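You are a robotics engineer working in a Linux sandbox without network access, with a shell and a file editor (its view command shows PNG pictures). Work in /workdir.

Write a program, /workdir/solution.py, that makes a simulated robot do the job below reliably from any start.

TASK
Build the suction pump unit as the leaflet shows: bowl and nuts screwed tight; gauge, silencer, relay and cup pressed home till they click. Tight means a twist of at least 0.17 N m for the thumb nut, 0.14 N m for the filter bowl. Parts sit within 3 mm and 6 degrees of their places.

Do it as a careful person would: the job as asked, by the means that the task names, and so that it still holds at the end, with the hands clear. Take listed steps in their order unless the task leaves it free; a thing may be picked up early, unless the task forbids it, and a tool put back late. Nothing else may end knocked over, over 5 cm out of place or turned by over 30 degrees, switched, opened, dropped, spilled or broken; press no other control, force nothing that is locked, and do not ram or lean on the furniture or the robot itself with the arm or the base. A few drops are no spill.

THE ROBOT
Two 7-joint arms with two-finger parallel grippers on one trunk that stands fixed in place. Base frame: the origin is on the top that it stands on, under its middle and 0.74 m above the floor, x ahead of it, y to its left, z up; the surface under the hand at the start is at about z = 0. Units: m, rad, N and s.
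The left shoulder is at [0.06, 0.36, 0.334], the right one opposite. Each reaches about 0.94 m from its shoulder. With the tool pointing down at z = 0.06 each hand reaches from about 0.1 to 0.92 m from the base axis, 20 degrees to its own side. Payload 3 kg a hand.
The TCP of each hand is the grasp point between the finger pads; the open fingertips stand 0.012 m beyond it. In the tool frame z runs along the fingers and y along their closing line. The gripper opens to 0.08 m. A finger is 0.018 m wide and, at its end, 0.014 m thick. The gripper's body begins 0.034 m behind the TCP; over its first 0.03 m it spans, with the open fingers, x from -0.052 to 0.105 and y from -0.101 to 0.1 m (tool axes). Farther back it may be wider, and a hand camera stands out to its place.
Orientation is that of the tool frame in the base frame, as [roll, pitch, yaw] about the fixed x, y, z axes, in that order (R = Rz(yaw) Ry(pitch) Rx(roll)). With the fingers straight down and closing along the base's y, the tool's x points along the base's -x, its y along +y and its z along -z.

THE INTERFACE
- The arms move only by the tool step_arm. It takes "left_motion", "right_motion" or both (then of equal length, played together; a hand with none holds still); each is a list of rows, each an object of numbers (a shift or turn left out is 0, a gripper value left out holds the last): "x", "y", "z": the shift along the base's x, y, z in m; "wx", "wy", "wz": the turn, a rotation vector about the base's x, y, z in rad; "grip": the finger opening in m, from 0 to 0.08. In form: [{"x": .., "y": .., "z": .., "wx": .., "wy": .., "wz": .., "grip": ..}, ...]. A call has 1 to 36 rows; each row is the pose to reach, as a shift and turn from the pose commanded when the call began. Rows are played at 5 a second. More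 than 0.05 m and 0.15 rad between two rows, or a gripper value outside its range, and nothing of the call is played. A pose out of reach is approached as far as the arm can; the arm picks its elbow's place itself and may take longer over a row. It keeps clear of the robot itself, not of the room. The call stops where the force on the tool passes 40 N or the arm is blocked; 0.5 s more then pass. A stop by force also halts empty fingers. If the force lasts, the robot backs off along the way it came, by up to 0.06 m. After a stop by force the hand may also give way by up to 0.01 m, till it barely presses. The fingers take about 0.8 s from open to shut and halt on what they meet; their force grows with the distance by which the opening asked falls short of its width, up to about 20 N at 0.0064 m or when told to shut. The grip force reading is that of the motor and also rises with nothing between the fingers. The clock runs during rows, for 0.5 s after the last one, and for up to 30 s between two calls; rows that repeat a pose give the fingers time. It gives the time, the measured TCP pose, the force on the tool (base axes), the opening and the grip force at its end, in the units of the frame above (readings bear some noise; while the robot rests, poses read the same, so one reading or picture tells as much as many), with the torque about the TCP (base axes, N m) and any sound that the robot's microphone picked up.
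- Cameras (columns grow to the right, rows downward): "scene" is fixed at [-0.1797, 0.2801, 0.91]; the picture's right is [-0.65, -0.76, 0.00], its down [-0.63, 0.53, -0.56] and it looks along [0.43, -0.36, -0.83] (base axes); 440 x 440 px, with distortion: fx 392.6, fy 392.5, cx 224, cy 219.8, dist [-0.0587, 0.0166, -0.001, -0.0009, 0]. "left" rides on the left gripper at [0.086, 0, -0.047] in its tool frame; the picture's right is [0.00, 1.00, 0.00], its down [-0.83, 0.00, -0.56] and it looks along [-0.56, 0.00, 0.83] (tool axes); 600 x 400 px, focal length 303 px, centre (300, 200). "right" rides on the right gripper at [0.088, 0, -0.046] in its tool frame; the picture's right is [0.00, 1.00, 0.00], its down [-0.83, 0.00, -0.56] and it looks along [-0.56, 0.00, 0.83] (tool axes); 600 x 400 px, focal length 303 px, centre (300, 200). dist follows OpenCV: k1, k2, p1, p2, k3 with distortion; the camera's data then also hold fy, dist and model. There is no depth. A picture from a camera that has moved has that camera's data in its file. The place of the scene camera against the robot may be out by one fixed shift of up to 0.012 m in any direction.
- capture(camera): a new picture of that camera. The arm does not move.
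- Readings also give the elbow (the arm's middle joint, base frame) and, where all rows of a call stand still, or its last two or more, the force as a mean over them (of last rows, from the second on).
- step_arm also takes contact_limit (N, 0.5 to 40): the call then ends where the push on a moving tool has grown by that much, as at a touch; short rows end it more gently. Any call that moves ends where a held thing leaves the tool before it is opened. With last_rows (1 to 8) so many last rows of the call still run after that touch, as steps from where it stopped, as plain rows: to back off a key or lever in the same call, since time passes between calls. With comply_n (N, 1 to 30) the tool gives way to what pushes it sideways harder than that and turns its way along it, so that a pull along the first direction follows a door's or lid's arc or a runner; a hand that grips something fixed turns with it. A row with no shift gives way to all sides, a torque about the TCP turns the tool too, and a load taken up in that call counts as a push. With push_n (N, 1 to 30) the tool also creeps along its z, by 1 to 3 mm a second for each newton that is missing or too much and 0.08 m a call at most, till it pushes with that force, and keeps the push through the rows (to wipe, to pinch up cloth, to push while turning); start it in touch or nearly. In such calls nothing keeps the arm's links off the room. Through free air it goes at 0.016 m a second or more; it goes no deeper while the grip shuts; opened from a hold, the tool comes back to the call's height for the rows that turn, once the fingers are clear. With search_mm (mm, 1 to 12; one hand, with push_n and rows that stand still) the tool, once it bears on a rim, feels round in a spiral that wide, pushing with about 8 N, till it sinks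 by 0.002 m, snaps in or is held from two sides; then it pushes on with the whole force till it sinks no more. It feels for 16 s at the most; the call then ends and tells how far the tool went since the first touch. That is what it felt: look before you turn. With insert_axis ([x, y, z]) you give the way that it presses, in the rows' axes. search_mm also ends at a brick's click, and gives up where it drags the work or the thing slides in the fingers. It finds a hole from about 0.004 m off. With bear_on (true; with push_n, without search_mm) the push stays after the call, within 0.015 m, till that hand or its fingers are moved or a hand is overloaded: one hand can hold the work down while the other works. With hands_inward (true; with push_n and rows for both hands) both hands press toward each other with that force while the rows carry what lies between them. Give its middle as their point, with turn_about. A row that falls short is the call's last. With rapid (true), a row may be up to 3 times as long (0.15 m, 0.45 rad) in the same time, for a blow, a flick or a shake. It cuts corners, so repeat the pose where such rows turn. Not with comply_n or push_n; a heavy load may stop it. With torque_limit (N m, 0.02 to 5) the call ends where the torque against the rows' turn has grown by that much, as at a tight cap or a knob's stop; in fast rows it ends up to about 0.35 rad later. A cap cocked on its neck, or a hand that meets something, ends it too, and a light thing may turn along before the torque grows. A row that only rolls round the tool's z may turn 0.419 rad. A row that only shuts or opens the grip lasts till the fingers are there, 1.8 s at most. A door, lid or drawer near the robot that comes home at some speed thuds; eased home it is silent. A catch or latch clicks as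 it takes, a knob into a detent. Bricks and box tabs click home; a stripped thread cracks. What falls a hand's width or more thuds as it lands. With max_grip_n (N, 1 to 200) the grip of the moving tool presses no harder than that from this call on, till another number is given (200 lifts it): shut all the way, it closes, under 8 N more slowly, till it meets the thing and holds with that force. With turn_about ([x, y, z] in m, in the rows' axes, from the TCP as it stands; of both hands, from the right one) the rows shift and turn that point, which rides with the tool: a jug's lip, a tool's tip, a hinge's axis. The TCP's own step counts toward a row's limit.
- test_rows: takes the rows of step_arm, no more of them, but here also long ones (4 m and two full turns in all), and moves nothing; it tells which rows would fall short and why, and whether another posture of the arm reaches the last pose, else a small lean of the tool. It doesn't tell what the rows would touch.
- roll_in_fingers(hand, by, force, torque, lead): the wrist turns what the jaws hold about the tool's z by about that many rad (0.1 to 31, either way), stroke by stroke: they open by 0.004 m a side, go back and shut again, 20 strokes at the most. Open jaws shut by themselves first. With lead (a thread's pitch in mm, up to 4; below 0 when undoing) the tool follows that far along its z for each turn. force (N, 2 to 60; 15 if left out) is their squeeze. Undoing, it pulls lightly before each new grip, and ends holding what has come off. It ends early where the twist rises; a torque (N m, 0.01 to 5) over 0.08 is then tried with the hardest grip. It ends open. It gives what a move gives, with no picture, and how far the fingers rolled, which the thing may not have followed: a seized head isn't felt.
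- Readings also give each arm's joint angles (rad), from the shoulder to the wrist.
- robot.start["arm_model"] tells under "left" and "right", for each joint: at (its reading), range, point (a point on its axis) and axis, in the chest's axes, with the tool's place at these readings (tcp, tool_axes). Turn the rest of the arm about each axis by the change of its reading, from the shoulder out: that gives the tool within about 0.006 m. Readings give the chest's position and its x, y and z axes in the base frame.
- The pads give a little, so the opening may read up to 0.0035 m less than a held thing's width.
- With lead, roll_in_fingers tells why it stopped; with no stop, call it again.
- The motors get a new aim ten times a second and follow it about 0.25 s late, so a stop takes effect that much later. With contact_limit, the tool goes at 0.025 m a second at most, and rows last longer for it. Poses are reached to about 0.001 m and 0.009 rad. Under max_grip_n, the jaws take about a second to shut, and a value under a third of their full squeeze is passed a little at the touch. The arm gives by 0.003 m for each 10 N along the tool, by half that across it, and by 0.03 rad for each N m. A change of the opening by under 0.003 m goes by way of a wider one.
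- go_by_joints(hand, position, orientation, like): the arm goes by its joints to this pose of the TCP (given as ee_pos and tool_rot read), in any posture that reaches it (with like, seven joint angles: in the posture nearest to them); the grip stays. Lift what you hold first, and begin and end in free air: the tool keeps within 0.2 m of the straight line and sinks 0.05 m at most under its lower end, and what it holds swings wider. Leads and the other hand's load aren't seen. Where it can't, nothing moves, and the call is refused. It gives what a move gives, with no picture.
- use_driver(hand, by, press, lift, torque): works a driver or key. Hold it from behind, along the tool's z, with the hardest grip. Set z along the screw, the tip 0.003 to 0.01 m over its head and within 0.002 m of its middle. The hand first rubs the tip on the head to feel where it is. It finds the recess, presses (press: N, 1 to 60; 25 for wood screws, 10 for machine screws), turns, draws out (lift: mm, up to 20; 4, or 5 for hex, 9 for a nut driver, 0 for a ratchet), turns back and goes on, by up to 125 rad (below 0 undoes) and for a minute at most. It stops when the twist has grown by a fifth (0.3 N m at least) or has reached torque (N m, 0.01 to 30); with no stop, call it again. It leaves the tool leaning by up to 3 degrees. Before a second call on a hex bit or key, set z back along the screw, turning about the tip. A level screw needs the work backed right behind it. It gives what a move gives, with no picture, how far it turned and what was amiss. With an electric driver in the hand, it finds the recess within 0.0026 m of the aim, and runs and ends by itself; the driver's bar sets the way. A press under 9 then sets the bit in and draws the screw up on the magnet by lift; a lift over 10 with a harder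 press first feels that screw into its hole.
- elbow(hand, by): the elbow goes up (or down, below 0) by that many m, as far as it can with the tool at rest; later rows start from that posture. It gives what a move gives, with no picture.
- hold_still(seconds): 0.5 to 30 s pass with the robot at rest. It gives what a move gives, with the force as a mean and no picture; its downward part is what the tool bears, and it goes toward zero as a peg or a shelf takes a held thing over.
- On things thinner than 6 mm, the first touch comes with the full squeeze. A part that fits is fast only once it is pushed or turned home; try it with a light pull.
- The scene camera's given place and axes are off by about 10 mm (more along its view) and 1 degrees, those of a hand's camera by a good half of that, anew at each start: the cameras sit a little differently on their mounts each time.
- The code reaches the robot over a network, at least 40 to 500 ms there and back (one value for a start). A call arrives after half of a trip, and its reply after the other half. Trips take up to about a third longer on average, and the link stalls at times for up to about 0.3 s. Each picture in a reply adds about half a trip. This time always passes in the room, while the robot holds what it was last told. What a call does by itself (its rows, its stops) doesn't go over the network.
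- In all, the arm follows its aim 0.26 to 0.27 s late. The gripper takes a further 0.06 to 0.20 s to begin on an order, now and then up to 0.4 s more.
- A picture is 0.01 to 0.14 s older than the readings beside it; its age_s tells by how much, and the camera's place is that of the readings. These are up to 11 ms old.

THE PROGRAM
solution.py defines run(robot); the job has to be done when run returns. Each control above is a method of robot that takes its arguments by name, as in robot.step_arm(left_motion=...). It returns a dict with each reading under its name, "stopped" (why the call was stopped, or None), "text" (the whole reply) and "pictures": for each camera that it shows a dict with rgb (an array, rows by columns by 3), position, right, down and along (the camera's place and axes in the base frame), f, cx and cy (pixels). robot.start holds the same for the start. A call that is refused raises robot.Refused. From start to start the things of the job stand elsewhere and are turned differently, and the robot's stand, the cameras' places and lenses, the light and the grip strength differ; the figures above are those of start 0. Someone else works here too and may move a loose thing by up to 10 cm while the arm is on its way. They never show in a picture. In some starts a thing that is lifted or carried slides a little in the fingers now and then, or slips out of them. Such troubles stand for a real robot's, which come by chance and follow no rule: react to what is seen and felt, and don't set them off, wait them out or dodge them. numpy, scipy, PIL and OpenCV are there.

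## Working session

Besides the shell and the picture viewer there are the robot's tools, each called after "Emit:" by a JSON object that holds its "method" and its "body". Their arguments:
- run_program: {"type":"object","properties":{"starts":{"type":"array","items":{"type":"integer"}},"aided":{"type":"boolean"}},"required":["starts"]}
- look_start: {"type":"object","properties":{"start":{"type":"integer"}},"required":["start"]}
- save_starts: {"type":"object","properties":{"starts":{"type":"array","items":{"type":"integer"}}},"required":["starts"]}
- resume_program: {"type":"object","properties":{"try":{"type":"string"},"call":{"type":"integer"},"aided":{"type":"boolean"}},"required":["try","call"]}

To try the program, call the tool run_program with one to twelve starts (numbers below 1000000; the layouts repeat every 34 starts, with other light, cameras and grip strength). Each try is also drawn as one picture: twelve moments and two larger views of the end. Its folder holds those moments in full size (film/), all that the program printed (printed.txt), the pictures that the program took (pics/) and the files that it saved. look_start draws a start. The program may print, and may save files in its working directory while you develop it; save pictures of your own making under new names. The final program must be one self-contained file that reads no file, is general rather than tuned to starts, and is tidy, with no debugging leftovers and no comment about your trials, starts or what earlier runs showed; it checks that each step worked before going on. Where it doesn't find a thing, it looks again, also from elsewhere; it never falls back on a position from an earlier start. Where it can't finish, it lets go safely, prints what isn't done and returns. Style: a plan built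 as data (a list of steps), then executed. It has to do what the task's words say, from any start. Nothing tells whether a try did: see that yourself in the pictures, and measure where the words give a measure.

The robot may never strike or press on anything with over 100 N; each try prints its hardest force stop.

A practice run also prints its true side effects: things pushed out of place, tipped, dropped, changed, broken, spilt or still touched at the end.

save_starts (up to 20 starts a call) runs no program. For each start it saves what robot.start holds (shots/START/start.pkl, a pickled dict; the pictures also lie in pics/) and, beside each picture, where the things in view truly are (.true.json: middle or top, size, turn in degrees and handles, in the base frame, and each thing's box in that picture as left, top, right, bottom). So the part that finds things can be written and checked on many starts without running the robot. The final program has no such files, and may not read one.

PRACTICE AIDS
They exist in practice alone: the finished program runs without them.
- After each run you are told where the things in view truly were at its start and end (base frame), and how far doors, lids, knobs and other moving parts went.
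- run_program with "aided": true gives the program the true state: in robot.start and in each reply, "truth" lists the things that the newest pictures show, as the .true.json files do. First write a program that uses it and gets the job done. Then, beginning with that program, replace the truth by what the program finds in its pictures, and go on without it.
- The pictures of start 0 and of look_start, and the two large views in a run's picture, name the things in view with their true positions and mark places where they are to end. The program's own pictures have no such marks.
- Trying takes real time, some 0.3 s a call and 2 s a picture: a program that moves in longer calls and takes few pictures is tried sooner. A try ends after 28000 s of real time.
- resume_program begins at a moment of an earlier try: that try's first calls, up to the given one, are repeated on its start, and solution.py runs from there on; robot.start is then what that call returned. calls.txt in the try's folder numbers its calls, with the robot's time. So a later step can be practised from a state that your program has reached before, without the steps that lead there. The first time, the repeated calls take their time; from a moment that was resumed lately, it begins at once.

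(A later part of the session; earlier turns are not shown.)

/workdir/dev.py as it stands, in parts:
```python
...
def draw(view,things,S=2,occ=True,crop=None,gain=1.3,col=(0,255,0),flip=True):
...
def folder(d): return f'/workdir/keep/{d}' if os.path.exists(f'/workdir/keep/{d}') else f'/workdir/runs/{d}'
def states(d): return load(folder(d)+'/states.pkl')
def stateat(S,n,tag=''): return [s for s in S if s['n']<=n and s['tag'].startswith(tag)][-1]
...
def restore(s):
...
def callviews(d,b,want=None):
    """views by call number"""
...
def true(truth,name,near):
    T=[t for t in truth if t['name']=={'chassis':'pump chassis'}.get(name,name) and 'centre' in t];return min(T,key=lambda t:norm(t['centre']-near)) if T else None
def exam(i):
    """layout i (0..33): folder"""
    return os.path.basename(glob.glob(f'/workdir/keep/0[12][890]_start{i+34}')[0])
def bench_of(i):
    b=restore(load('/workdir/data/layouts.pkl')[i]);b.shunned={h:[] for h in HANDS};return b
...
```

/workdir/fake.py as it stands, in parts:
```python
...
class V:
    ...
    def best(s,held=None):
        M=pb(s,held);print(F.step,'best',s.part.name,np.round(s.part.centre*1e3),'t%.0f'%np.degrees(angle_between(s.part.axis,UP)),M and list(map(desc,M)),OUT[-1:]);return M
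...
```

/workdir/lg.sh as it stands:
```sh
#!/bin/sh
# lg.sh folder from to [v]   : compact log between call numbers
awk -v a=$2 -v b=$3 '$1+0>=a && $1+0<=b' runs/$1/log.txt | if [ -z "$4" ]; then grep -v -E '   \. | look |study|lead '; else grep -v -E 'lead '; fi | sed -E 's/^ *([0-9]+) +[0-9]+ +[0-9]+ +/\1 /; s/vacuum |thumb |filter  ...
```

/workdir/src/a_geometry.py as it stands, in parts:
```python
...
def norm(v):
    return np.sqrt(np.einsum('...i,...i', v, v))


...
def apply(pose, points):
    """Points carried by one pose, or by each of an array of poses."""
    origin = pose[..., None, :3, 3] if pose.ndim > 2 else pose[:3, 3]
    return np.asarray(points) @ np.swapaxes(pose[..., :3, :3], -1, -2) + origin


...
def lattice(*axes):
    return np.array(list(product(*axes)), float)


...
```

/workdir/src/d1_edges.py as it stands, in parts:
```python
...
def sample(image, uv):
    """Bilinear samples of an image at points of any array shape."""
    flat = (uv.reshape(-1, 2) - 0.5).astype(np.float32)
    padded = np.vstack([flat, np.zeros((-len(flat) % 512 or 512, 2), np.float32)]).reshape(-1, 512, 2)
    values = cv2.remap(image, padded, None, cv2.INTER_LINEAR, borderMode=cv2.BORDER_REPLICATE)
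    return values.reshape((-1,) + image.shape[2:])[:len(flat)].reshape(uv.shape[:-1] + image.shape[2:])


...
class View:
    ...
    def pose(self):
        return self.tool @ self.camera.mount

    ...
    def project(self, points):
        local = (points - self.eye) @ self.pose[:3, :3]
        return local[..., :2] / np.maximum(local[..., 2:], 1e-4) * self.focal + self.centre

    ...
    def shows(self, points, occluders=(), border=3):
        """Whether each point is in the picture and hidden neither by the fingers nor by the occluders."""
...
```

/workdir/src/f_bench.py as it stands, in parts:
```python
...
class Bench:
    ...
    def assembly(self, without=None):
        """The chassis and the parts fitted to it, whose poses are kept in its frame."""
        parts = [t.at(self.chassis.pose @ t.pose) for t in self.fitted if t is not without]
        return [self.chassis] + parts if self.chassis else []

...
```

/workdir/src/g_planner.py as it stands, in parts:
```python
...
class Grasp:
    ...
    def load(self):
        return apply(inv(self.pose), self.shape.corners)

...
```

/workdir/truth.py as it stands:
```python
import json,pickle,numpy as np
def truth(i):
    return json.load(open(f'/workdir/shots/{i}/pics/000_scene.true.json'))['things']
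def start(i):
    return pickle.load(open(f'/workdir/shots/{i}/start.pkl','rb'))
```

```bash
cd /workdir && cat > t70.py <<'E'
from dev import *
d='024_start117';S=states(d)
for s in S:
    if s['tag'].startswith(('views','placed')) and 270<s['n']<410:
        c=true(s['truth'],'chassis',np.zeros(3));P=s['chassis']
        print(s['n'],s['tag'],c and (c['centre'],c['yaw'],c['tilt']),P[:2,3],np.degrees(np.arctan2(P[1,0],P[0,0])).round(1),[ (t['name'][-4:],t['centre'],t['yaw'],t['tilt']) for t in s['truth'] if t['name'] in('rubber pad','vacuum pump')][-2:])
s=stateat(S,374,'placed');b=restore(s);V=callviews(d,b,eval(s['tag'][7:])+[278,287])
ims=[draw(v,b.assembly(),S=4,crop=(np.array([.352,-.52,.025]),240),flip=False) for v in V.values()]
cv2.imwrite('/tmp/a.png',np.vstack([np.hstack(ims[:2]),np.hstack(ims[2:])]))
E
python3 t70.py
```

```text
281 views [281, 278] ([0.31, -0.57, 0.041], -90.0, 0) [ 0.31 -0.57] -90.0 [(' pad', [0.352, -0.52, 0.111], 90.0, 0), ('pump', [0.367, -0.328, 0.038], 39.0, 0)]
287 views [287] ([0.31, -0.57, 0.041], -90.0, 0) [ 0.31 -0.57] -90.0 [(' pad', [0.355, -0.521, 0.044], 91.0, 1), ('pump', [0.367, -0.328, 0.038], 39.0, 0)]
293 views [293] ([0.31, -0.57, 0.041], -90.0, 0) [ 0.31 -0.57] -90.0 [(' pad', [0.351, -0.521, 0.042], 90.0, 0), ('pump', [0.367, -0.328, 0.038], 39.0, 0)]
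299 views [299] ([0.31, -0.57, 0.041], -90.0, 0) [ 0.31 -0.57] -90.0 [(' pad', [0.349, -0.52, 0.043], 90.0, 0), ('pump', [0.367, -0.328, 0.038], 39.0, 0)]
305 views [305] ([0.31, -0.57, 0.041], -90.0, 0) [ 0.31 -0.57] -90.0 [(' pad', [0.349, -0.519, 0.043], 90.0, 0), ('pump', [0.367, -0.328, 0.038], 39.0, 0)]
311 views [311] ([0.31, -0.57, 0.041], -90.0, 0) [ 0.31 -0.57] -90.0 [(' pad', [0.353, -0.52, 0.043], 90.0, 1), ('pump', [0.367, -0.328, 0.038], 39.0, 0)]
317 views [317] ([0.31, -0.57, 0.041], -90.0, 0) [ 0.31 -0.57] -90.0 [(' pad', [0.351, -0.521, 0.043], 90.0, 4), ('pump', [0.367, -0.328, 0.038], 39.0, 0)]
323 views [323] ([0.31, -0.57, 0.041], -90.0, 0) [ 0.31 -0.57] -90.0 [(' pad', [0.355, -0.52, 0.044], 90.0, 3), ('pump', [0.367, -0.328, 0.038], 39.0, 0)]
329 views [329] ([0.31, -0.57, 0.041], -90.0, 0) [ 0.31 -0.57] -90.0 [(' pad', [0.349, -0.519, 0.044], 90.0, 4), ('pump', [0.367, -0.328, 0.038], 39.0, 0)]
364 views [364, 360] ([0.31, -0.57, 0.041], -90.0, 0) [ 0.31 -0.57] -90.0 [(' pad', [0.352, -0.52, 0.111], -90.0, 1), ('pump', [0.367, -0.328, 0.038], 39.0, 0)]
374 placed [372, 374] ([0.31, -0.57, 0.041], -90.0, 0) [ 0.31 -0.57] -90.0 [(' pad', [0.353, -0.52, 0.026], -90.0, 0), ('pump', [0.367, -0.328, 0.038], 39.0, 0)]
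396 views [396, 392] ([0.31, -0.57, 0.041], -90.0, 0) [ 0.31 -0.57] -90.0 [(' pad', [0.353, -0.52, 0.026], -90.0, 1), ('pump', [0.352, -0.52, 0.134], 0.0, 0)]
402 views [402] ([0.31, -0.57, 0.041], -90.0, 0) [ 0.31 -0.57] -90.0 [(' pad', [0.353, -0.519, 0.025], -90.0, 0), ('pump', [0.348, -0.519, 0.065], 0.0, 1)]
408 views [408] ([0.31, -0.57, 0.041], -90.0, 0) [ 0.31 -0.57] -90.0 [(' pad', [0.353, -0.519, 0.021], -90.0, 1), ('pump', [0.352, -0.52, 0.067], 0.0, 2)]
```

View /tmp/a.png

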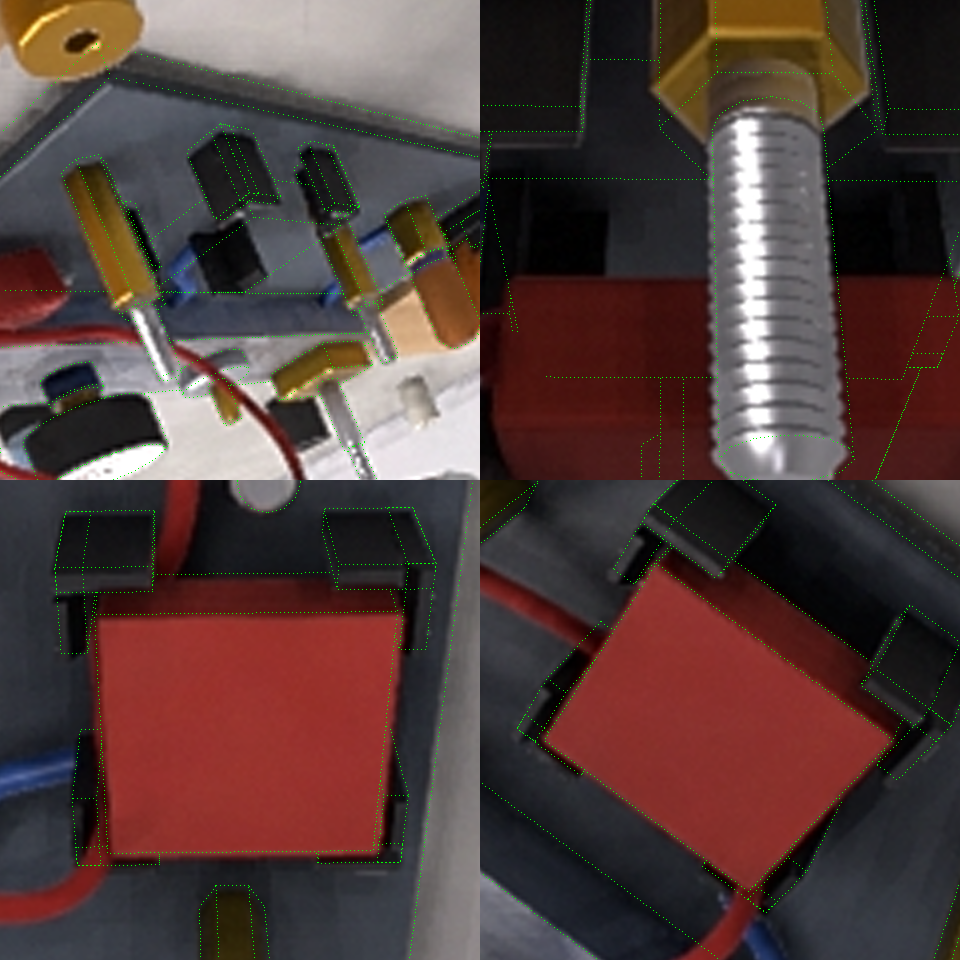

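```bash
cd /workdir && ls keep/024_start117 keep/024_start117/film | head -40; cat > t71.py <<'E'
from dev import *
d='024_start117';sh=load(folder(d)+'/shots.pkl')
last=None
for s in sh:
    L=[t for t in s['truth'] if 'lead' in t['name']]
    txt=str([{k:v for k,v in t.items() if k not in('box',)} for t in L if 'red' in t['name']])[:300]
    if L and txt!=last: print(s['n'],txt);last=txt
E
python3 t71.py | head -20; python3 - <<'E'
import cv2,glob,numpy as np
F=sorted(glob.glob('/workdir/keep/024_start117/film/*'))
ims=[cv2.resize(cv2.imread(f),(500,500*cv2.imread(f).shape[0]//cv2.imread(f).shape[1])) for f in F[:6]]
cv2.imwrite('/tmp/a.png',np.vstack([np.hstack(ims[:3]),np.hstack(ims[3:6])]))
E
```

```text
keep/024_start117:
calls.txt
film
film.png
log.txt
pics
printed.txt
shots.pkl
solution.py
states.pkl

keep/024_start117/film:
00_0s.png
01_37s.png
02_90s.png
03_150s.png
04_220s.png
05_352s.png
06_487s.png
07_752s.png
08_884s.png
09_1033s.png
10_1284s.png
11_1434s.png
12 [{'name': 'red lead', 'centre': [0.293, -0.09, 0.003], 'corners': [[0.228, -0.064, 0.002], [0.222, -0.115, 0.002], [0.387, -0.126, 0.008], [0.387, -0.054, 0.008]], 'top_z': 0.008}]
34 []
48 [{'name': 'red lead', 'centre': [0.293, -0.09, 0.003], 'corners': [[0.228, -0.064, 0.002], [0.222, -0.115, 0.002], [0.387, -0.126, 0.008], [0.387, -0.054, 0.008]], 'top_z': 0.008}]
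257 [{'name': 'red lead', 'centre': [0.294, -0.089, 0.003], 'corners': [[0.228, -0.062, 0.002], [0.223, -0.113, 0.002], [0.388, -0.126, 0.008], [0.387, -0.054, 0.008]], 'top_z': 0.008}]
278 [{'name': 'red lead', 'centre': [0.317, -0.472, 0.055], 'corners': [[0.307, -0.375, 0.019], [0.32, -0.541, 0.065], [0.325, -0.54, 0.083], [0.307, -0.375, 0.019]], 'top_z': 0.108}]
281 [{'name': 'red lead', 'centre': [0.317, -0.471, 0.055], 'corners': [[0.307, -0.375, 0.019], [0.319, -0.541, 0.064], [0.325, -0.54, 0.083], [0.307, -0.375, 0.019]], 'top_z': 0.108}]
287 [{'name': 'red lead', 'centre': [0.309, -0.467, 0.031], 'corners': [[0.318, -0.367, 0.021], [0.306, -0.545, 0.024], [0.325, -0.54, 0.036], [0.318, -0.367, 0.021]], 'top_z': 0.049}]
293 [{'name': 'red lead', 'centre': [0.308, -0.467, 0.03], 'corners': [[0.318, -0.367, 0.021], [0.305, -0.546, 0.024], [0.32, -0.544, 0.034], [0.318, -0.367, 0.021]], 'top_z': 0.048}]
299 [{'name': 'red lead', 'centre': [0.308, -0.467, 0.03], 'corners': [[0.318, -0.368, 0.02], [0.306, -0.546, 0.024], [0.321, -0.543, 0.033], [0.318, -0.368, 0.02]], 'top_z': 0.048}]
305 [{'name': 'red lead', 'centre': [0.309, -0.467, 0.03], 'corners': [[0.319, -0.368, 0.02], [0.304, -0.545, 0.023], [0.323, -0.543, 0.034], [0.319, -0.368, 0.02]], 'top_z': 0.047}]
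311 [{'name': 'red lead', 'centre': [0.311, -0.469, 0.032], 'corners': [[0.32, -0.371, 0.019], [0.305, -0.546, 0.033], [0.326, -0.543, 0.04], [0.32, -0.371, 0.019]], 'top_z': 0.049}]
317 [{'name': 'red lead', 'centre': [0.311, -0.469, 0.031], 'corners': [[0.321, -0.372, 0.019], [0.304, -0.547, 0.034], [0.324, -0.543, 0.041], [0.321, -0.372, 0.019]], 'top_z': 0.047}]
323 [{'name': 'red lead', 'centre': [0.312, -0.47, 0.032], 'corners': [[0.322, -0.372, 0.018], [0.302, -0.544, 0.034], [0.325, -0.543, 0.044], [0.322, -0.372, 0.018]], 'top_z': 0.047}]
329 [{'name': 'red lead', 'centre': [0.305, -0.471, 0.033], 'corners': [[0.286, -0.537, 0.033], [0.317, -0.542, 0.042], [0.321, -0.376, 0.02], [0.321, -0.376, 0.02]], 'top_z': 0.048}]
342 []
360 [{'name': 'red lead', 'centre': [0.316, -0.467, 0.039], 'corners': [[0.293, -0.419, 0.025], [0.309, -0.532, 0.051], [0.347, -0.524, 0.061], [0.319, -0.376, 0.018]], 'top_z': 0.065}]
369 [{'name': 'red lead', 'centre': [0.321, -0.466, 0.025], 'corners': [[0.307, -0.528, 0.048], [0.332, -0.54, 0.029], [0.323, -0.371, 0.016], [0.323, -0.371, 0.016]], 'top_z': 0.049}]
372 [{'name': 'red lead', 'centre': [0.321, -0.467, 0.03], 'corners': [[0.311, -0.528, 0.054], [0.332, -0.54, 0.029], [0.331, -0.377, 0.016], [0.331, -0.377, 0.016]], 'top_z': 0.058}]
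392 [{'name': 'red lead', 'centre': [0.321, -0.466, 0.029], 'corners': [[0.313, -0.53, 0.052], [0.332, -0.54, 0.029], [0.331, -0.375, 0.016], [0.331, -0.375, 0.016]], 'top_z': 0.058}]
402 [{'name': 'red lead', 'centre': [0.324, -0.466, 0.03], 'corners': [[0.331, -0.375, 0.016], [0.325, -0.539, 0.046], [0.332, -0.542, 0.033], [0.331, -0.375, 0.016]], 'top_z': 0.06}]
```

```bash
cd /workdir && cat > t72.py <<'E'
from dev import *
import matplotlib
E
cat > t72.py <<'E'
from dev import *
names=Counter()
for i in range(34):
    b=bench_of(i);sh=load(folder(exam(i))+'/shots.pkl');L={}
    for s in sh:
        for t in s['truth']:
            names[t['name']]+=1
            if 'corners' in t: L.setdefault(t['name'],t)
    P=b.furniture[1].pose[:2,3]
    if i<34:
        print(i,'panel',P,[(k[:5],(np.array(t['corners'])[:,:2].min(0)*1e3-P*1e3).astype(int).tolist(),(np.array(t['corners'])[:,:2].max(0)*1e3-P*1e3).astype(int).tolist(),t['top_z']) for k,t in L.items()])
print(names)
E
python3 t72.py | cut -c1-200; python3 - <<'E'
import cv2,glob,numpy as np
ims=[cv2.resize(cv2.imread(glob.glob(f'/workdir/shots/{i}/pics/*scene.png')[0])[100:400,60:400],None,fx=1.6,fy=1.6,interpolation=cv2.INTER_CUBIC) for i in (15,0,9,23)]
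cv2.imwrite('/tmp/a.png',np.vstack([np.hstack(ims[:2]),np.hstack(ims[2:])]))
E
```

```text
0 panel [0.425 0.275] [('red l', [-252, 49], [-87, 121], 0.008)]
1 panel [0.476 0.226] [('red l', [-253, 47], [-88, 119], 0.008)]
2 panel [0.474 0.275] [('red l', [-252, 48], [-87, 120], 0.008)]
3 panel [0.476 0.025] [('red l', [-253, 48], [-88, 120], 0.008), ('yello', [-254, 188], [-88, 260], 0.008)]
4 panel [0.475 0.275] [('red l', [-253, 49], [-88, 121], 0.008)]
5 panel [0.476 0.227] [('red l', [-253, 47], [-88, 119], 0.008)]
6 panel [0.476 0.227] [('red l', [-254, 47], [-89, 119], 0.008)]
7 panel [0.476 0.124] [('red l', [-253, 49], [-88, 121], 0.008)]
8 panel [0.475 0.126] [('red l', [-252, 47], [-87, 119], 0.008)]
9 panel [0.477 0.227] [('red l', [-254, 47], [-89, 119], 0.008)]
10 panel [0.476 0.225] [('red l', [-253, 48], [-88, 120], 0.008)]
11 panel [0.476 0.226] [('red l', [-254, 47], [-89, 119], 0.008)]
12 panel [0.424 0.176] [('red l', [-252, 47], [-87, 119], 0.008)]
13 panel [0.476 0.226] [('red l', [-254, 47], [-89, 119], 0.008)]
14 panel [0.475 0.125] [('red l', [-253, 48], [-88, 120], 0.008)]
15 panel [ 0.476 -0.174] [('red l', [-253, 48], [-88, 120], 0.008), ('yello', [-254, 188], [-88, 260], 0.008)]
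16 panel [0.476 0.226] [('red l', [-254, 48], [-89, 120], 0.008)]
17 panel [0.476 0.226] [('red l', [-253, 47], [-88, 119], 0.008)]
18 panel [0.476 0.226] [('red l', [-253, 47], [-88, 119], 0.008), ('yello', [-254, 187], [-88, 259], 0.008)]
19 panel [0.425 0.175] [('red l', [-253, 49], [-88, 121], 0.008)]
20 panel [0.425 0.274] [('red l', [-252, 50], [-87, 122], 0.008)]
21 panel [ 0.475 -0.074] [('red l', [-252, 48], [-87, 120], 0.008), ('yello', [-253, 188], [-87, 260], 0.008)]
22 panel [0.475 0.176] [('red l', [-253, 48], [-88, 120], 0.008)]
23 panel [0.475 0.026] [('red l', [-253, 47], [-88, 119], 0.008), ('yello', [-254, 187], [-88, 259], 0.008)]
24 panel [0.476 0.227] [('red l', [-254, 46], [-89, 118], 0.008)]
25 panel [ 0.475 -0.075] [('yello', [-254, 188], [-88, 260], 0.008), ('red l', [-253, 48], [-88, 120], 0.008)]
26 panel [0.475 0.025] [('red l', [-252, 49], [-87, 121], 0.008), ('yello', [-253, 189], [-87, 261], 0.008)]
27 panel [0.477 0.226] [('red l', [-254, 47], [-89, 119], 0.008)]
28 panel [0.475 0.126] [('red l', [-253, 48], [-88, 120], 0.008)]
29 panel [0.476 0.226] [('red l', [-254, 47], [-89, 119], 0.008)]
30 panel [0.476 0.227] [('red l', [-253, 47], [-88, 119], 0.008)]
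31 panel [0.476 0.226] [('red l', [-253, 47], [-88, 119], 0.008)]
32 panel [0.476 0.226] [('red l', [-254, 47], [-89, 119], 0.008)]
33 panel [0.476 0.226] [('red l', [-254, 47], [-89, 119], 0.008)]
Counter({'thumb nut': 5709, 'pump chassis': 1936, 'rubber pad': 1936, 'vacuum pump': 1936, 'clamp plate': 1936, 'relay': 1936, 'filter element': 1903, 'filter bowl': 1899, 'vacuum gauge': 1873, 'sucti
```

View /tmp/a.png

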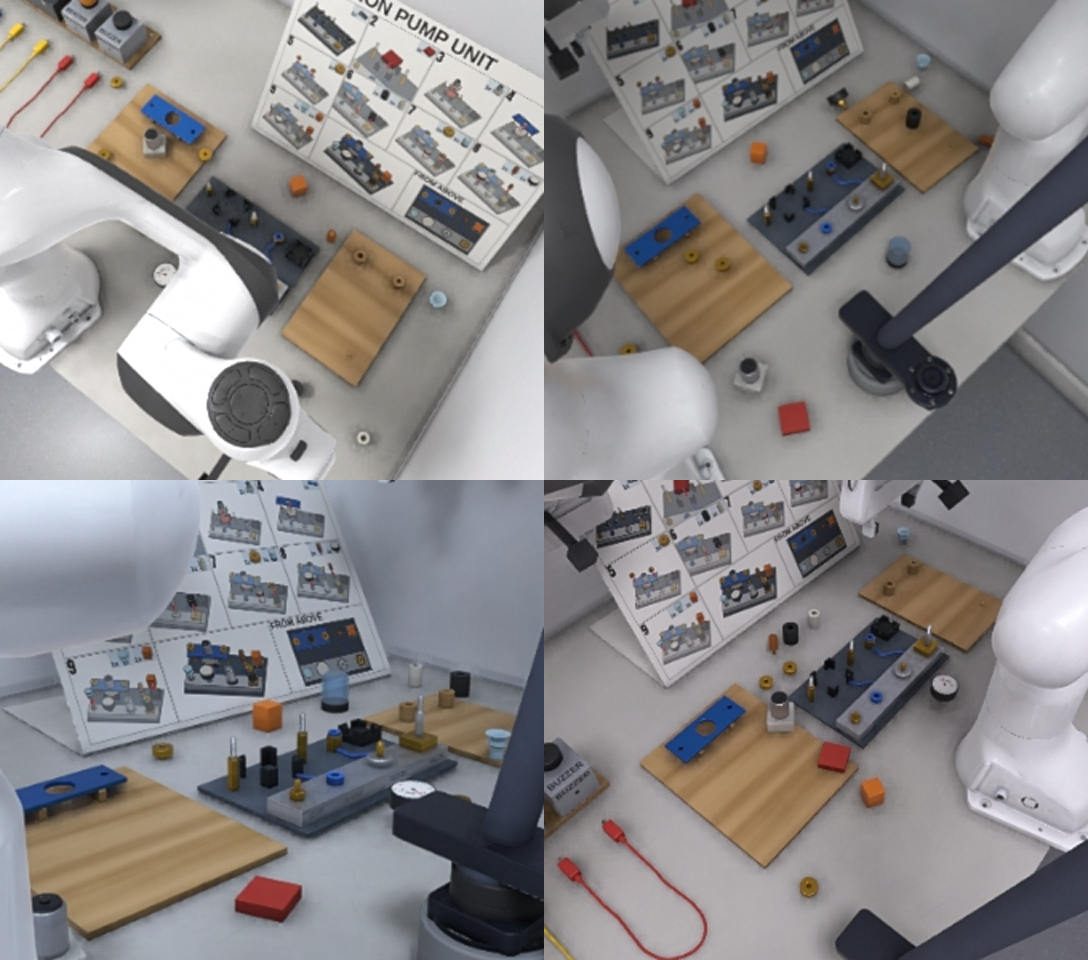

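```bash
cd /workdir && cat > t73.py <<'E'
from dev import *
out=[]
for i in (15,25):
    b=bench_of(i);V=callviews(exam(i),b);P=b.furniture[1].pose
    xs,ys=np.arange(0,-.3,-.0005),np.arange(.48,0,-.0005)
    X=apply(P,lattice(xs,ys,[0.002]));acc=np.zeros((len(X),3));best=np.full(len(X),9.)
    for v in V.values():
        seen=v.shows(X,(),5);dist=norm(X-v.eye);use=seen&(dist<best)
        acc[use]=sample(v.rgb,v.project(X[use]));best[use]=dist[use]
    im=acc.reshape(len(xs),len(ys),3)[...,::-1].astype(np.uint8).copy()
    im[::100]=0;im[:,60::100]=0
    out.append(im)
cv2.imwrite('/tmp/a.png',np.vstack(out))
E
python3 t73.py
```

```text
(no output)
```

View /tmp/a.png

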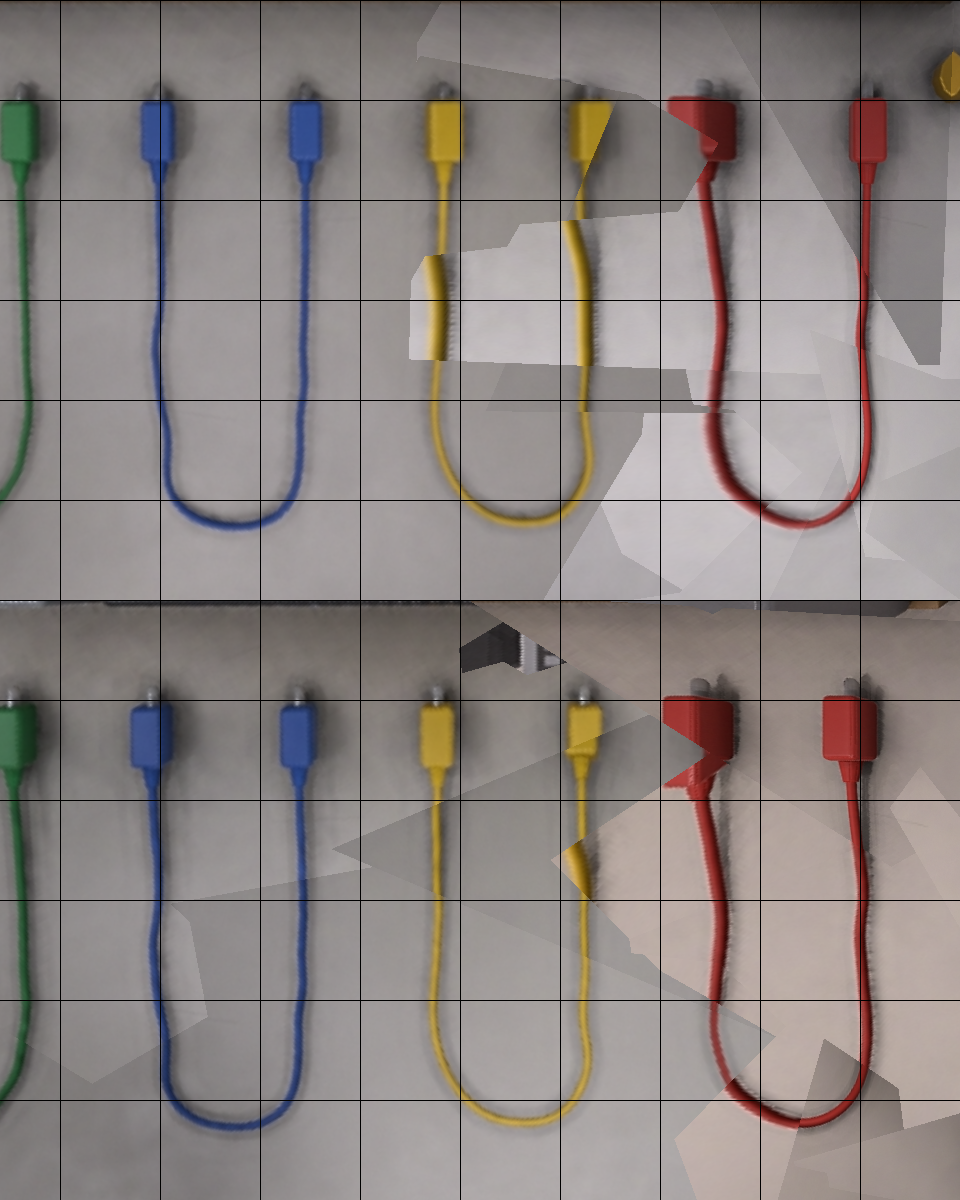

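```bash
cd /workdir && W=260 ./lg.sh 024_start115 40 80 v | grep -v -E 'study| look ' | head -40; echo; grep -c REFUSED keep/02[34]*/log.txt | tr '\n' ' '; echo; grep -h REFUSED keep/02[34]*/log.txt | sed -E 's/.*REFUSED//; s/\[.*//' | cut -c1-150 | sort | uniq -c | sort -rn | head
```

```text
46 REFUSED go_by_joints was refused: it found no way there; nothing moved [ 1.35  0.66 -0.1   1.53 -0.36  1.26 -1.77]
46 REFUSED go_by_joints was refused: it found no way there; nothing moved [ 1.35  0.66 -0.1   1.53 -0.36  1.26 -1.77]
54 wall_foot (view#4, view#12, view#15, view#18) = -0.588
54 WALL -0.588 <chassis [310 -170 41] t0 y-90 err[0.1 0.3 -0.2]> <stand [640 -117 156] t0 y-90> <panel [523 458 52] t0 y1> <board [265 -401 14] t0 y-91> <board [345 80 10] t0 y-90>
54 missing [] spare 45
54 carry_out silencer
54 find silencer
54 examine <silencer [270 -529 26] t1 y-2 err[2.4 2.0 3.9]>
60 = (<silencer [269 -531 22] t0 y16 err[0.6 -0.0 -0.0]>)
60 = <silencer [269 -531 22] t0 y16 err[0.6 -0.0 -0.0]>
60 best None = (r:g15/31.0/w16 t15 c2.2, r:g15/31.0/w16 t15 c0.9)
60 pick <silencer [269 -531 22] t0 y16 err[0.6 -0.0 -0.0]> r:g15/31.0/w16 t15 c2.2
61 . r grip 33.0 > [299.1 -485.2 135.2] F [-1.  0.  1.] o32.6 g0   
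65 . r rows3 [-0.1 -50.1 0.1] lim8 > [268.1 -531.1 135.9] F [-0.  0.  0.] o32.6 g0   
68 . r rows4 [0.2 0.2 -79.9] lim6 > [270.3 -531.0 56.7] F [ 0. -0. -0.] o32.6 g0   
69 . r rows9 [-2.0 0.1 -25.7] lim4 > [266.9 -530.7 31.7] F [0. 0. 1.] o32.6 g0   
70 . r grip 0.0 > [266.8 -530.9 30.4] F [-0.  0.  0.] o15.4 g31   
70 close_on right <silencer [268 -531 22] t0 y-89 err[0.3 -0.2 0.0]> [268.3 -530.9 31.0] 0.0156 = g15/30.4/w16
71 . r rows6 [0.0 -0.0 105.6] lim10 > [268.3 -530.9 137.0] F [ 0.  0. -0.] o15.4 g31   
71 best hold right g15/30.4/w16 = (r:g15/30.4/w16 t15 c0.9)
71 insert silencer r:g15/30.4/w16 t15 c0.9
72 . r rows3 [-0.9 49.8 -0.4] lim8 > [264.6 -481.2 135.2] F [ 1. -0. -0.] o15.4 g31   
73 REFUSED go_by_joints was refused: it found no way there; nothing moved [ 0.43 -0.47 -0.29  2.52  0.97  0.25 -2.12]
73 REFUSED go_by_joints was refused: it found no way there; nothing moved [ 0.59 -0.16 -0.21  2.58  0.82  0.23 -2.38]
73 REFUSED go_by_joints was refused: it found no way there; nothing moved [ 0.41 -0.16 -0.01  2.58  0.86  0.24 -2.41]
73 REFUSED go_by_joints was refused: it found no way there; nothing moved [ 0.41 -0.16 -0.01  2.58  0.86  0.24 -2.41]
73 REFUSED go_by_joints was refused: it found no way there; nothing moved [ 0.44 -0.17 -0.06  2.6   0.94  0.21 -2.24]
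73 REFUSED go_by_joints was refused: it found no way there; nothing moved [ 0.44 -0.17 -0.06  2.6   0.94  0.21 -2.24]
73 REFUSED go_by_joints was refused: it found no way there; nothing moved [ 0.64 -0.17 -0.27  2.6   0.89  0.21 -2.2 ]
73 REFUSED go_by_joints was refused: it found no way there; nothing moved [ 0.64 -0.17 -0.27  2.6   0.89  0.21 -2.2 ]
73 REFUSED go_by_joints was refused: it found no way there; nothing moved [ 0.24 -0.17  0.17  2.58  0.9   0.24 -2.45]
73 REFUSED go_by_joints was refused: it found no way there; nothing moved [ 0.24 -0.17  0.17  2.58  0.9   0.24 -2.45]
73 !! travel right ([ 0.57  -0.14  -0.15  -2.791  0.031  2.395 -3.004], [ 0.197 -0.142  0.241 -2.79   0.114  2.391 -3.065], [ 0.26  -0.159  0.139 -2.82   0.28   2.434 -2.719], [ 0.655 -0.165 -0.28  -2.825  0.174  2.449 -2.642]) array the right arm found no way
73 .. insert  the right arm found no way
73 best hold right g15/30.4/w16 = (r:g15/30.4/w16 t15 c1.3)
73 insert silencer r:g15/30.4/w16 t15 c1.3
73 REFUSED go_by_joints was refused: it found no way there; nothing moved [ 0.21 -0.2   0.19  2.88  0.49  0.62 -2.39]
73 REFUSED go_by_joints was refused: it found no way there; nothing moved [ 0.21 -0.2   0.19  2.88  0.49  0.62 -2.39]
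73 REFUSED go_by_joints was refused: it found no way there; nothing moved [ 0.64 -0.19 -0.29  2.63  0.97  0.15 -2.02]
73 REFUSED go_by_joints was refused: it found no way there; nothing moved [ 0.64 -0.19 -0.29  2.63  0.97  0.15 -2.02]

keep/023_start100/log.txt:2 keep/023_start69/log.txt:0 keep/023_start70/log.txt:0 keep/023_start72/log.txt:0 keep/023_start76/log.txt:0 keep/023_start77/log.txt:17 keep/023_start78/log.txt:8 keep/023_start79/log.txt:22 keep/023_start81/log.txt:8 keep/023_start82/log.txt:0 keep/023_start95/log.txt:0 keep/023_start99/log.txt:0 keep/024_start104/log.txt:12 keep/024_start111/log.txt:6 keep/024_start115/log.txt:34 keep/024_start117/log.txt:15 keep/024_start119/log.txt:10 keep/024_start125/log.txt:56 keep/024_start72/log.txt:8 keep/024_start78/log.txt:8 keep/024_start95/log.txt:12 
    218  go_by_joints was refused: it found no way there; nothing moved 
```

```bash
cd /workdir && grep -n '!! travel' keep/02[34]*/log.txt | sed -E 's/keep\///; s/log.txt:[0-9]+://; s/ +/ /g' | cut -c1-170 | awk '{k=$1; c[k]++; if (c[k]<=3) print}'
```

```text
023_start69/ 27 53 2 !! travel right ([-1.923 -0.963 -0.772 -2.403 -0.103 1.087 0.202], [-2.155 -0.811 -0.632 -2.407 -0.042 1.103 0.002], [-2.453 -0.692 -0.42 -2.408 0.02
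023_start70/ 28 44 2 !! travel right ([-2.454 -0.587 -0.773 -2.6 0.005 1.31 0.002], [-2.208 -0.776 -0.995 -2.598 -0.093 1.3 0.202], [-2.051 -0.989 -1.123 -2.59 -0.188 1.2
023_start72/ 29 42 3 !! travel right ([-2.457 -0.584 -0.766 -2.601 0.011 1.312 0.002], [-2.208 -0.773 -0.991 -2.599 -0.088 1.303 0.202], [-2.05 -0.985 -1.121 -2.592 -0.18
023_start77/510 1446 54 !! travel right ([ 0.812 0.131 0.284 -2.613 0.063 2.996 -0.238], [ 1.056 0.126 0.065 -2.609 0.2 2.992 -0.34 ], [ 0.855 0.223 0.196 -2.316 0.21 2.3
023_start78/ 28 41 2 !! travel right ([-1.923 -0.961 -0.771 -2.403 -0.101 1.089 0.202], [-2.155 -0.809 -0.63 -2.407 -0.04 1.105 0.002], [-2.454 -0.691 -0.417 -2.407 0.023
023_start78/868 2152 74 !! travel left array stopped (right hand): the force on the tool passed its limit at 55 N (the readings are from after the stop) (hand on the othe
023_start78/1057 2480 107 !! travel right ([-2.445 -0.828 -0.673 -2.716 0.061 1.355 0.202], [-2.303 -0.976 -0.543 -2.745 -0.042 1.341 0.002], [-2.227 -0.995 -0.863 -2.716
023_start78/1369 2992 158 !! travel left ([-1.626 -0.407 -0.794 -2.761 -0.192 2.018 -1.627], [-1.335 -0.599 -1.113 -2.746 -0.419 1.948 -1.427], [-1.045 -0.989 -1.435 -2.8
023_start78/1398 3039 164 !! travel right ([ 1.356 -0.389 0.889 -2.648 0.182 1.998 1.002], [ 1.966 -0.259 0.267 -2.651 -0.047 2.013 1.202], [ 1.744 -0.244 0.59 -2.832 -0.
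023_start78/1405 3057 166 !! travel right ([-2.491 -0.731 -0.385 -2.928 -0.099 1.809 -1.598], [-2.211 -0.847 -0.693 -2.918 -0.298 1.763 -1.398], [-2.119 -0.966 -1.079 -2.
023_start79/ 27 43 2 !! travel right ([-1.922 -0.959 -0.77 -2.403 -0.099 1.091 0.202], [-2.156 -0.807 -0.629 -2.407 -0.038 1.106 0.002], [-2.456 -0.689 -0.414 -2.407 0.02
023_start79/124 240 25 !! travel left ([ 0.702 0.341 -1.387 -2.65 -2.436 3.671 0.788]) array the left arm found no way
023_start79/124 240 26 !! travel left ([ 0.702 0.341 -1.387 -2.65 -2.436 3.671 0.788]) array the left arm found no way
023_start79/124 240 27 !! travel left ([ 0.702 0.341 -1.387 -2.65 -2.436 3.671 0.788]) array the left arm found no way
023_start81/583 1850 48 !! travel right ([ 0.676 -0.233 -0.199 -2.885 0.39 2.225 -2.687], [ 0.567 -0.191 0.257 -2.829 -0.231 2.164 -3.459], [-0.392 -0.355 0.945 -2.851 0.
023_start95/ 26 44 2 !! travel right ([-1.923 -0.966 -0.774 -2.403 -0.105 1.085 0.202], [-2.154 -0.814 -0.634 -2.407 -0.044 1.102 0.002], [-2.451 -0.694 -0.424 -2.408 0.0
024_start104/ 29 46 3 !! travel right ([-2.462 -0.578 -0.752 -2.603 0.023 1.317 0.002], [-2.208 -0.765 -0.982 -2.602 -0.078 1.31 0.202], [-2.047 -0.977 -1.116 -2.595 -0.1
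024_start104/100 202 21 !! travel left ([-1.022 1.045 -0.586 -1.076 0.548 1.977 1.577], [-1.175 0.978 -0.309 -1.091 0.285 2.03 1.677], [-1.139 0.99 -0.371 -1.088 0.343 2.
024_start111/ 26 43 2 !! travel right ([-1.92 -0.942 -0.763 -2.404 -0.086 1.105 0.202], [-2.159 -0.792 -0.615 -2.406 -0.022 1.117 0.002], [-2.468 -0.677 -0.391 -2.406 0.0
024_start115/ 26 46 2 !! travel right ([-1.921 -0.949 -0.766 -2.404 -0.092 1.099 0.202], [-2.158 -0.799 -0.621 -2.407 -0.029 1.112 0.002], [-2.463 -0.682 -0.401 -2.407 0.
024_start115/ 73 159 23 !! travel right ([ 0.57 -0.14 -0.15 -2.791 0.031 2.395 -3.004], [ 0.197 -0.142 0.241 -2.79 0.114 2.391 -3.065], [ 0.26 -0.159 0.139 -2.82 0.28 2.4
024_start115/ 73 159 23 !! travel right ([ 0.211 -0.196 0.185 -2.877 0.491 2.522 -2.39 ], [ 0.664 -0.206 -0.307 -2.888 0.326 2.559 -2.274], [ 1.042 -0.204 -0.699 -2.827 0
024_start117/464 1064 56 !! travel right ([-0.737 -0.202 0.179 -2.825 0.405 2.442 -2.469], [-1.208 -0.247 0.681 -2.811 0.568 2.39 -2.587], [-0.145 -0.224 -0.456 -2.836 0.
024_start117/646 1434 69 !! travel right ([ 0.9 -0.008 0.197 -2.659 0.12 2.398 -2.927], [ 1.056 -0.005 0.078 -2.653 -0.064 2.389 -3.261], [ 0.729 -0.033 0.345 -2.7 0.322 
024_start119/ 26 45 2 !! travel right ([-1.923 -0.963 -0.772 -2.403 -0.103 1.087 0.202], [-2.155 -0.811 -0.632 -2.407 -0.042 1.103 0.002], [-2.453 -0.692 -0.42 -2.408 0.0
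024_start119/ 97 201 28 !! travel left ([-1.314 0.497 -0.049 -1.9 0.035 2.397 1.381], [-1.005 0.532 -0.38 -1.893 0.275 2.375 1.227], [-1.255 0.5 -0.112 -1.9 0.079 2.395 1
024_start125/109 224 31 !! travel left ([-1.066 1.16 -0.582 -0.847 0.293 1.829 1.837], [-1.221 1.097 -0.237 -0.853 -0.035 1.847 1.945], [-0.931 1.298 -0.985 -0.82 0.698 1
024_start125/124 256 36 !! travel left ([-1.556 1.146 0.49 -0.818 -0.695 1.747 2.162], [ 2.231 -1.34 2.058 -0.81 0.802 1.717 1.719], [ 2.101 -1.179 2.494 -0.841 0.361 1.8
024_start125/238 488 52 !! travel right ([-0.137 -0.185 -0.196 -2.829 -0.174 2.391 -0.183], [-0.547 -0.188 0.242 -2.832 -0.053 2.399 -0.272], [ 0.23 -0.214 -0.589 -2.824 
024_start125/581 1161 85 !! travel left ([-1.3 0.998 -0.002 -1.015 0.002 2.013 -0.527], [-1.206 1.006 -0.167 -1.013 0.155 2.007 -0.325], [-1.358 1.001 0.099 -1.014 -0.092
024_start72/ 29 43 2 !! travel right ([-2.455 -0.585 -0.77 -2.6 0.008 1.311 0.002], [-2.208 -0.774 -0.993 -2.598 -0.091 1.301 0.202], [-2.051 -0.987 -1.122 -2.591 -0.186 
024_start78/ 28 44 2 !! travel right ([-1.923 -0.963 -0.772 -2.403 -0.103 1.087 0.202], [-2.155 -0.811 -0.632 -2.407 -0.042 1.103 0.002], [-2.453 -0.692 -0.42 -2.408 0.02
024_start78/142 272 35 !! travel left ([-1.226 1.174 -0.247 -0.786 0.259 2.2 -0.051], [-1.409 1.165 0.152 -0.789 -0.174 2.207 0.087]) None the left arm found no way
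024_start78/162 318 40 !! travel left ([-1.273 1.168 -0.134 -0.781 0.1 2.203 3.257], [-1.319 1.165 -0.06 -0.782 0.108 2.204 2.966]) None the left arm found no way
024_start78/187 374 44 !! travel left ([-1.071 1.236 -0.624 -0.779 0.669 2.142 2.931], [-1.575 1.213 0.534 -0.786 -0.58 2.161 3.308], [ 2.071 -1.236 2.518 -0.779 0.669 2.
024_start95/ 26 42 2 !! travel right ([-1.923 -0.966 -0.774 -2.403 -0.105 1.085 0.202], [-2.154 -0.814 -0.634 -2.407 -0.044 1.102 0.002], [-2.451 -0.694 -0.424 -2.408 0.0
```

```bash
cd /workdir && sed -n '60,76p' keep/024_start115/calls.txt | cut -c1-330; ls t*.py | tr '\n' ' '; grep -l go_by_joints t*.py
```

```text
60 122.6 s capture
61 130.1 s step_arm
62 132.5 s go_by_joints
63 134.9 s go_by_joints
64 137.2 s go_by_joints
65 139.9 s step_arm
66 140.2 s test_rows
67 140.5 s capture
68 144.7 s step_arm
69 147.3 s step_arm
70 148.7 s step_arm
71 153.7 s step_arm
72 156.6 s step_arm
73 159.0 s go_by_joints
t1.py t10.py t11.py t12.py t13.py t14.py t15.py t16.py t17.py t18.py t19.py t2.py t20.py t21.py t22.py t23.py t24.py t25.py t26.py t27.py t28.py t29.py t3.py t30.py t31.py t32.py t33.py t34.py t35.py t36.py t37.py t38.py t39.py t4.py t40.py t41.py t42.py t43.py t44.py t45.py t46.py t47.py t48.py t49.py t5.py t50.py t51.py t52.py t53.py t54.py t55.py t56.py t57.py t58.py t59.py t6.py t60.py t61.py t62.py t7.py t70.py t71.py t72.py t73.py t8.py t9.py truth.py 
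```

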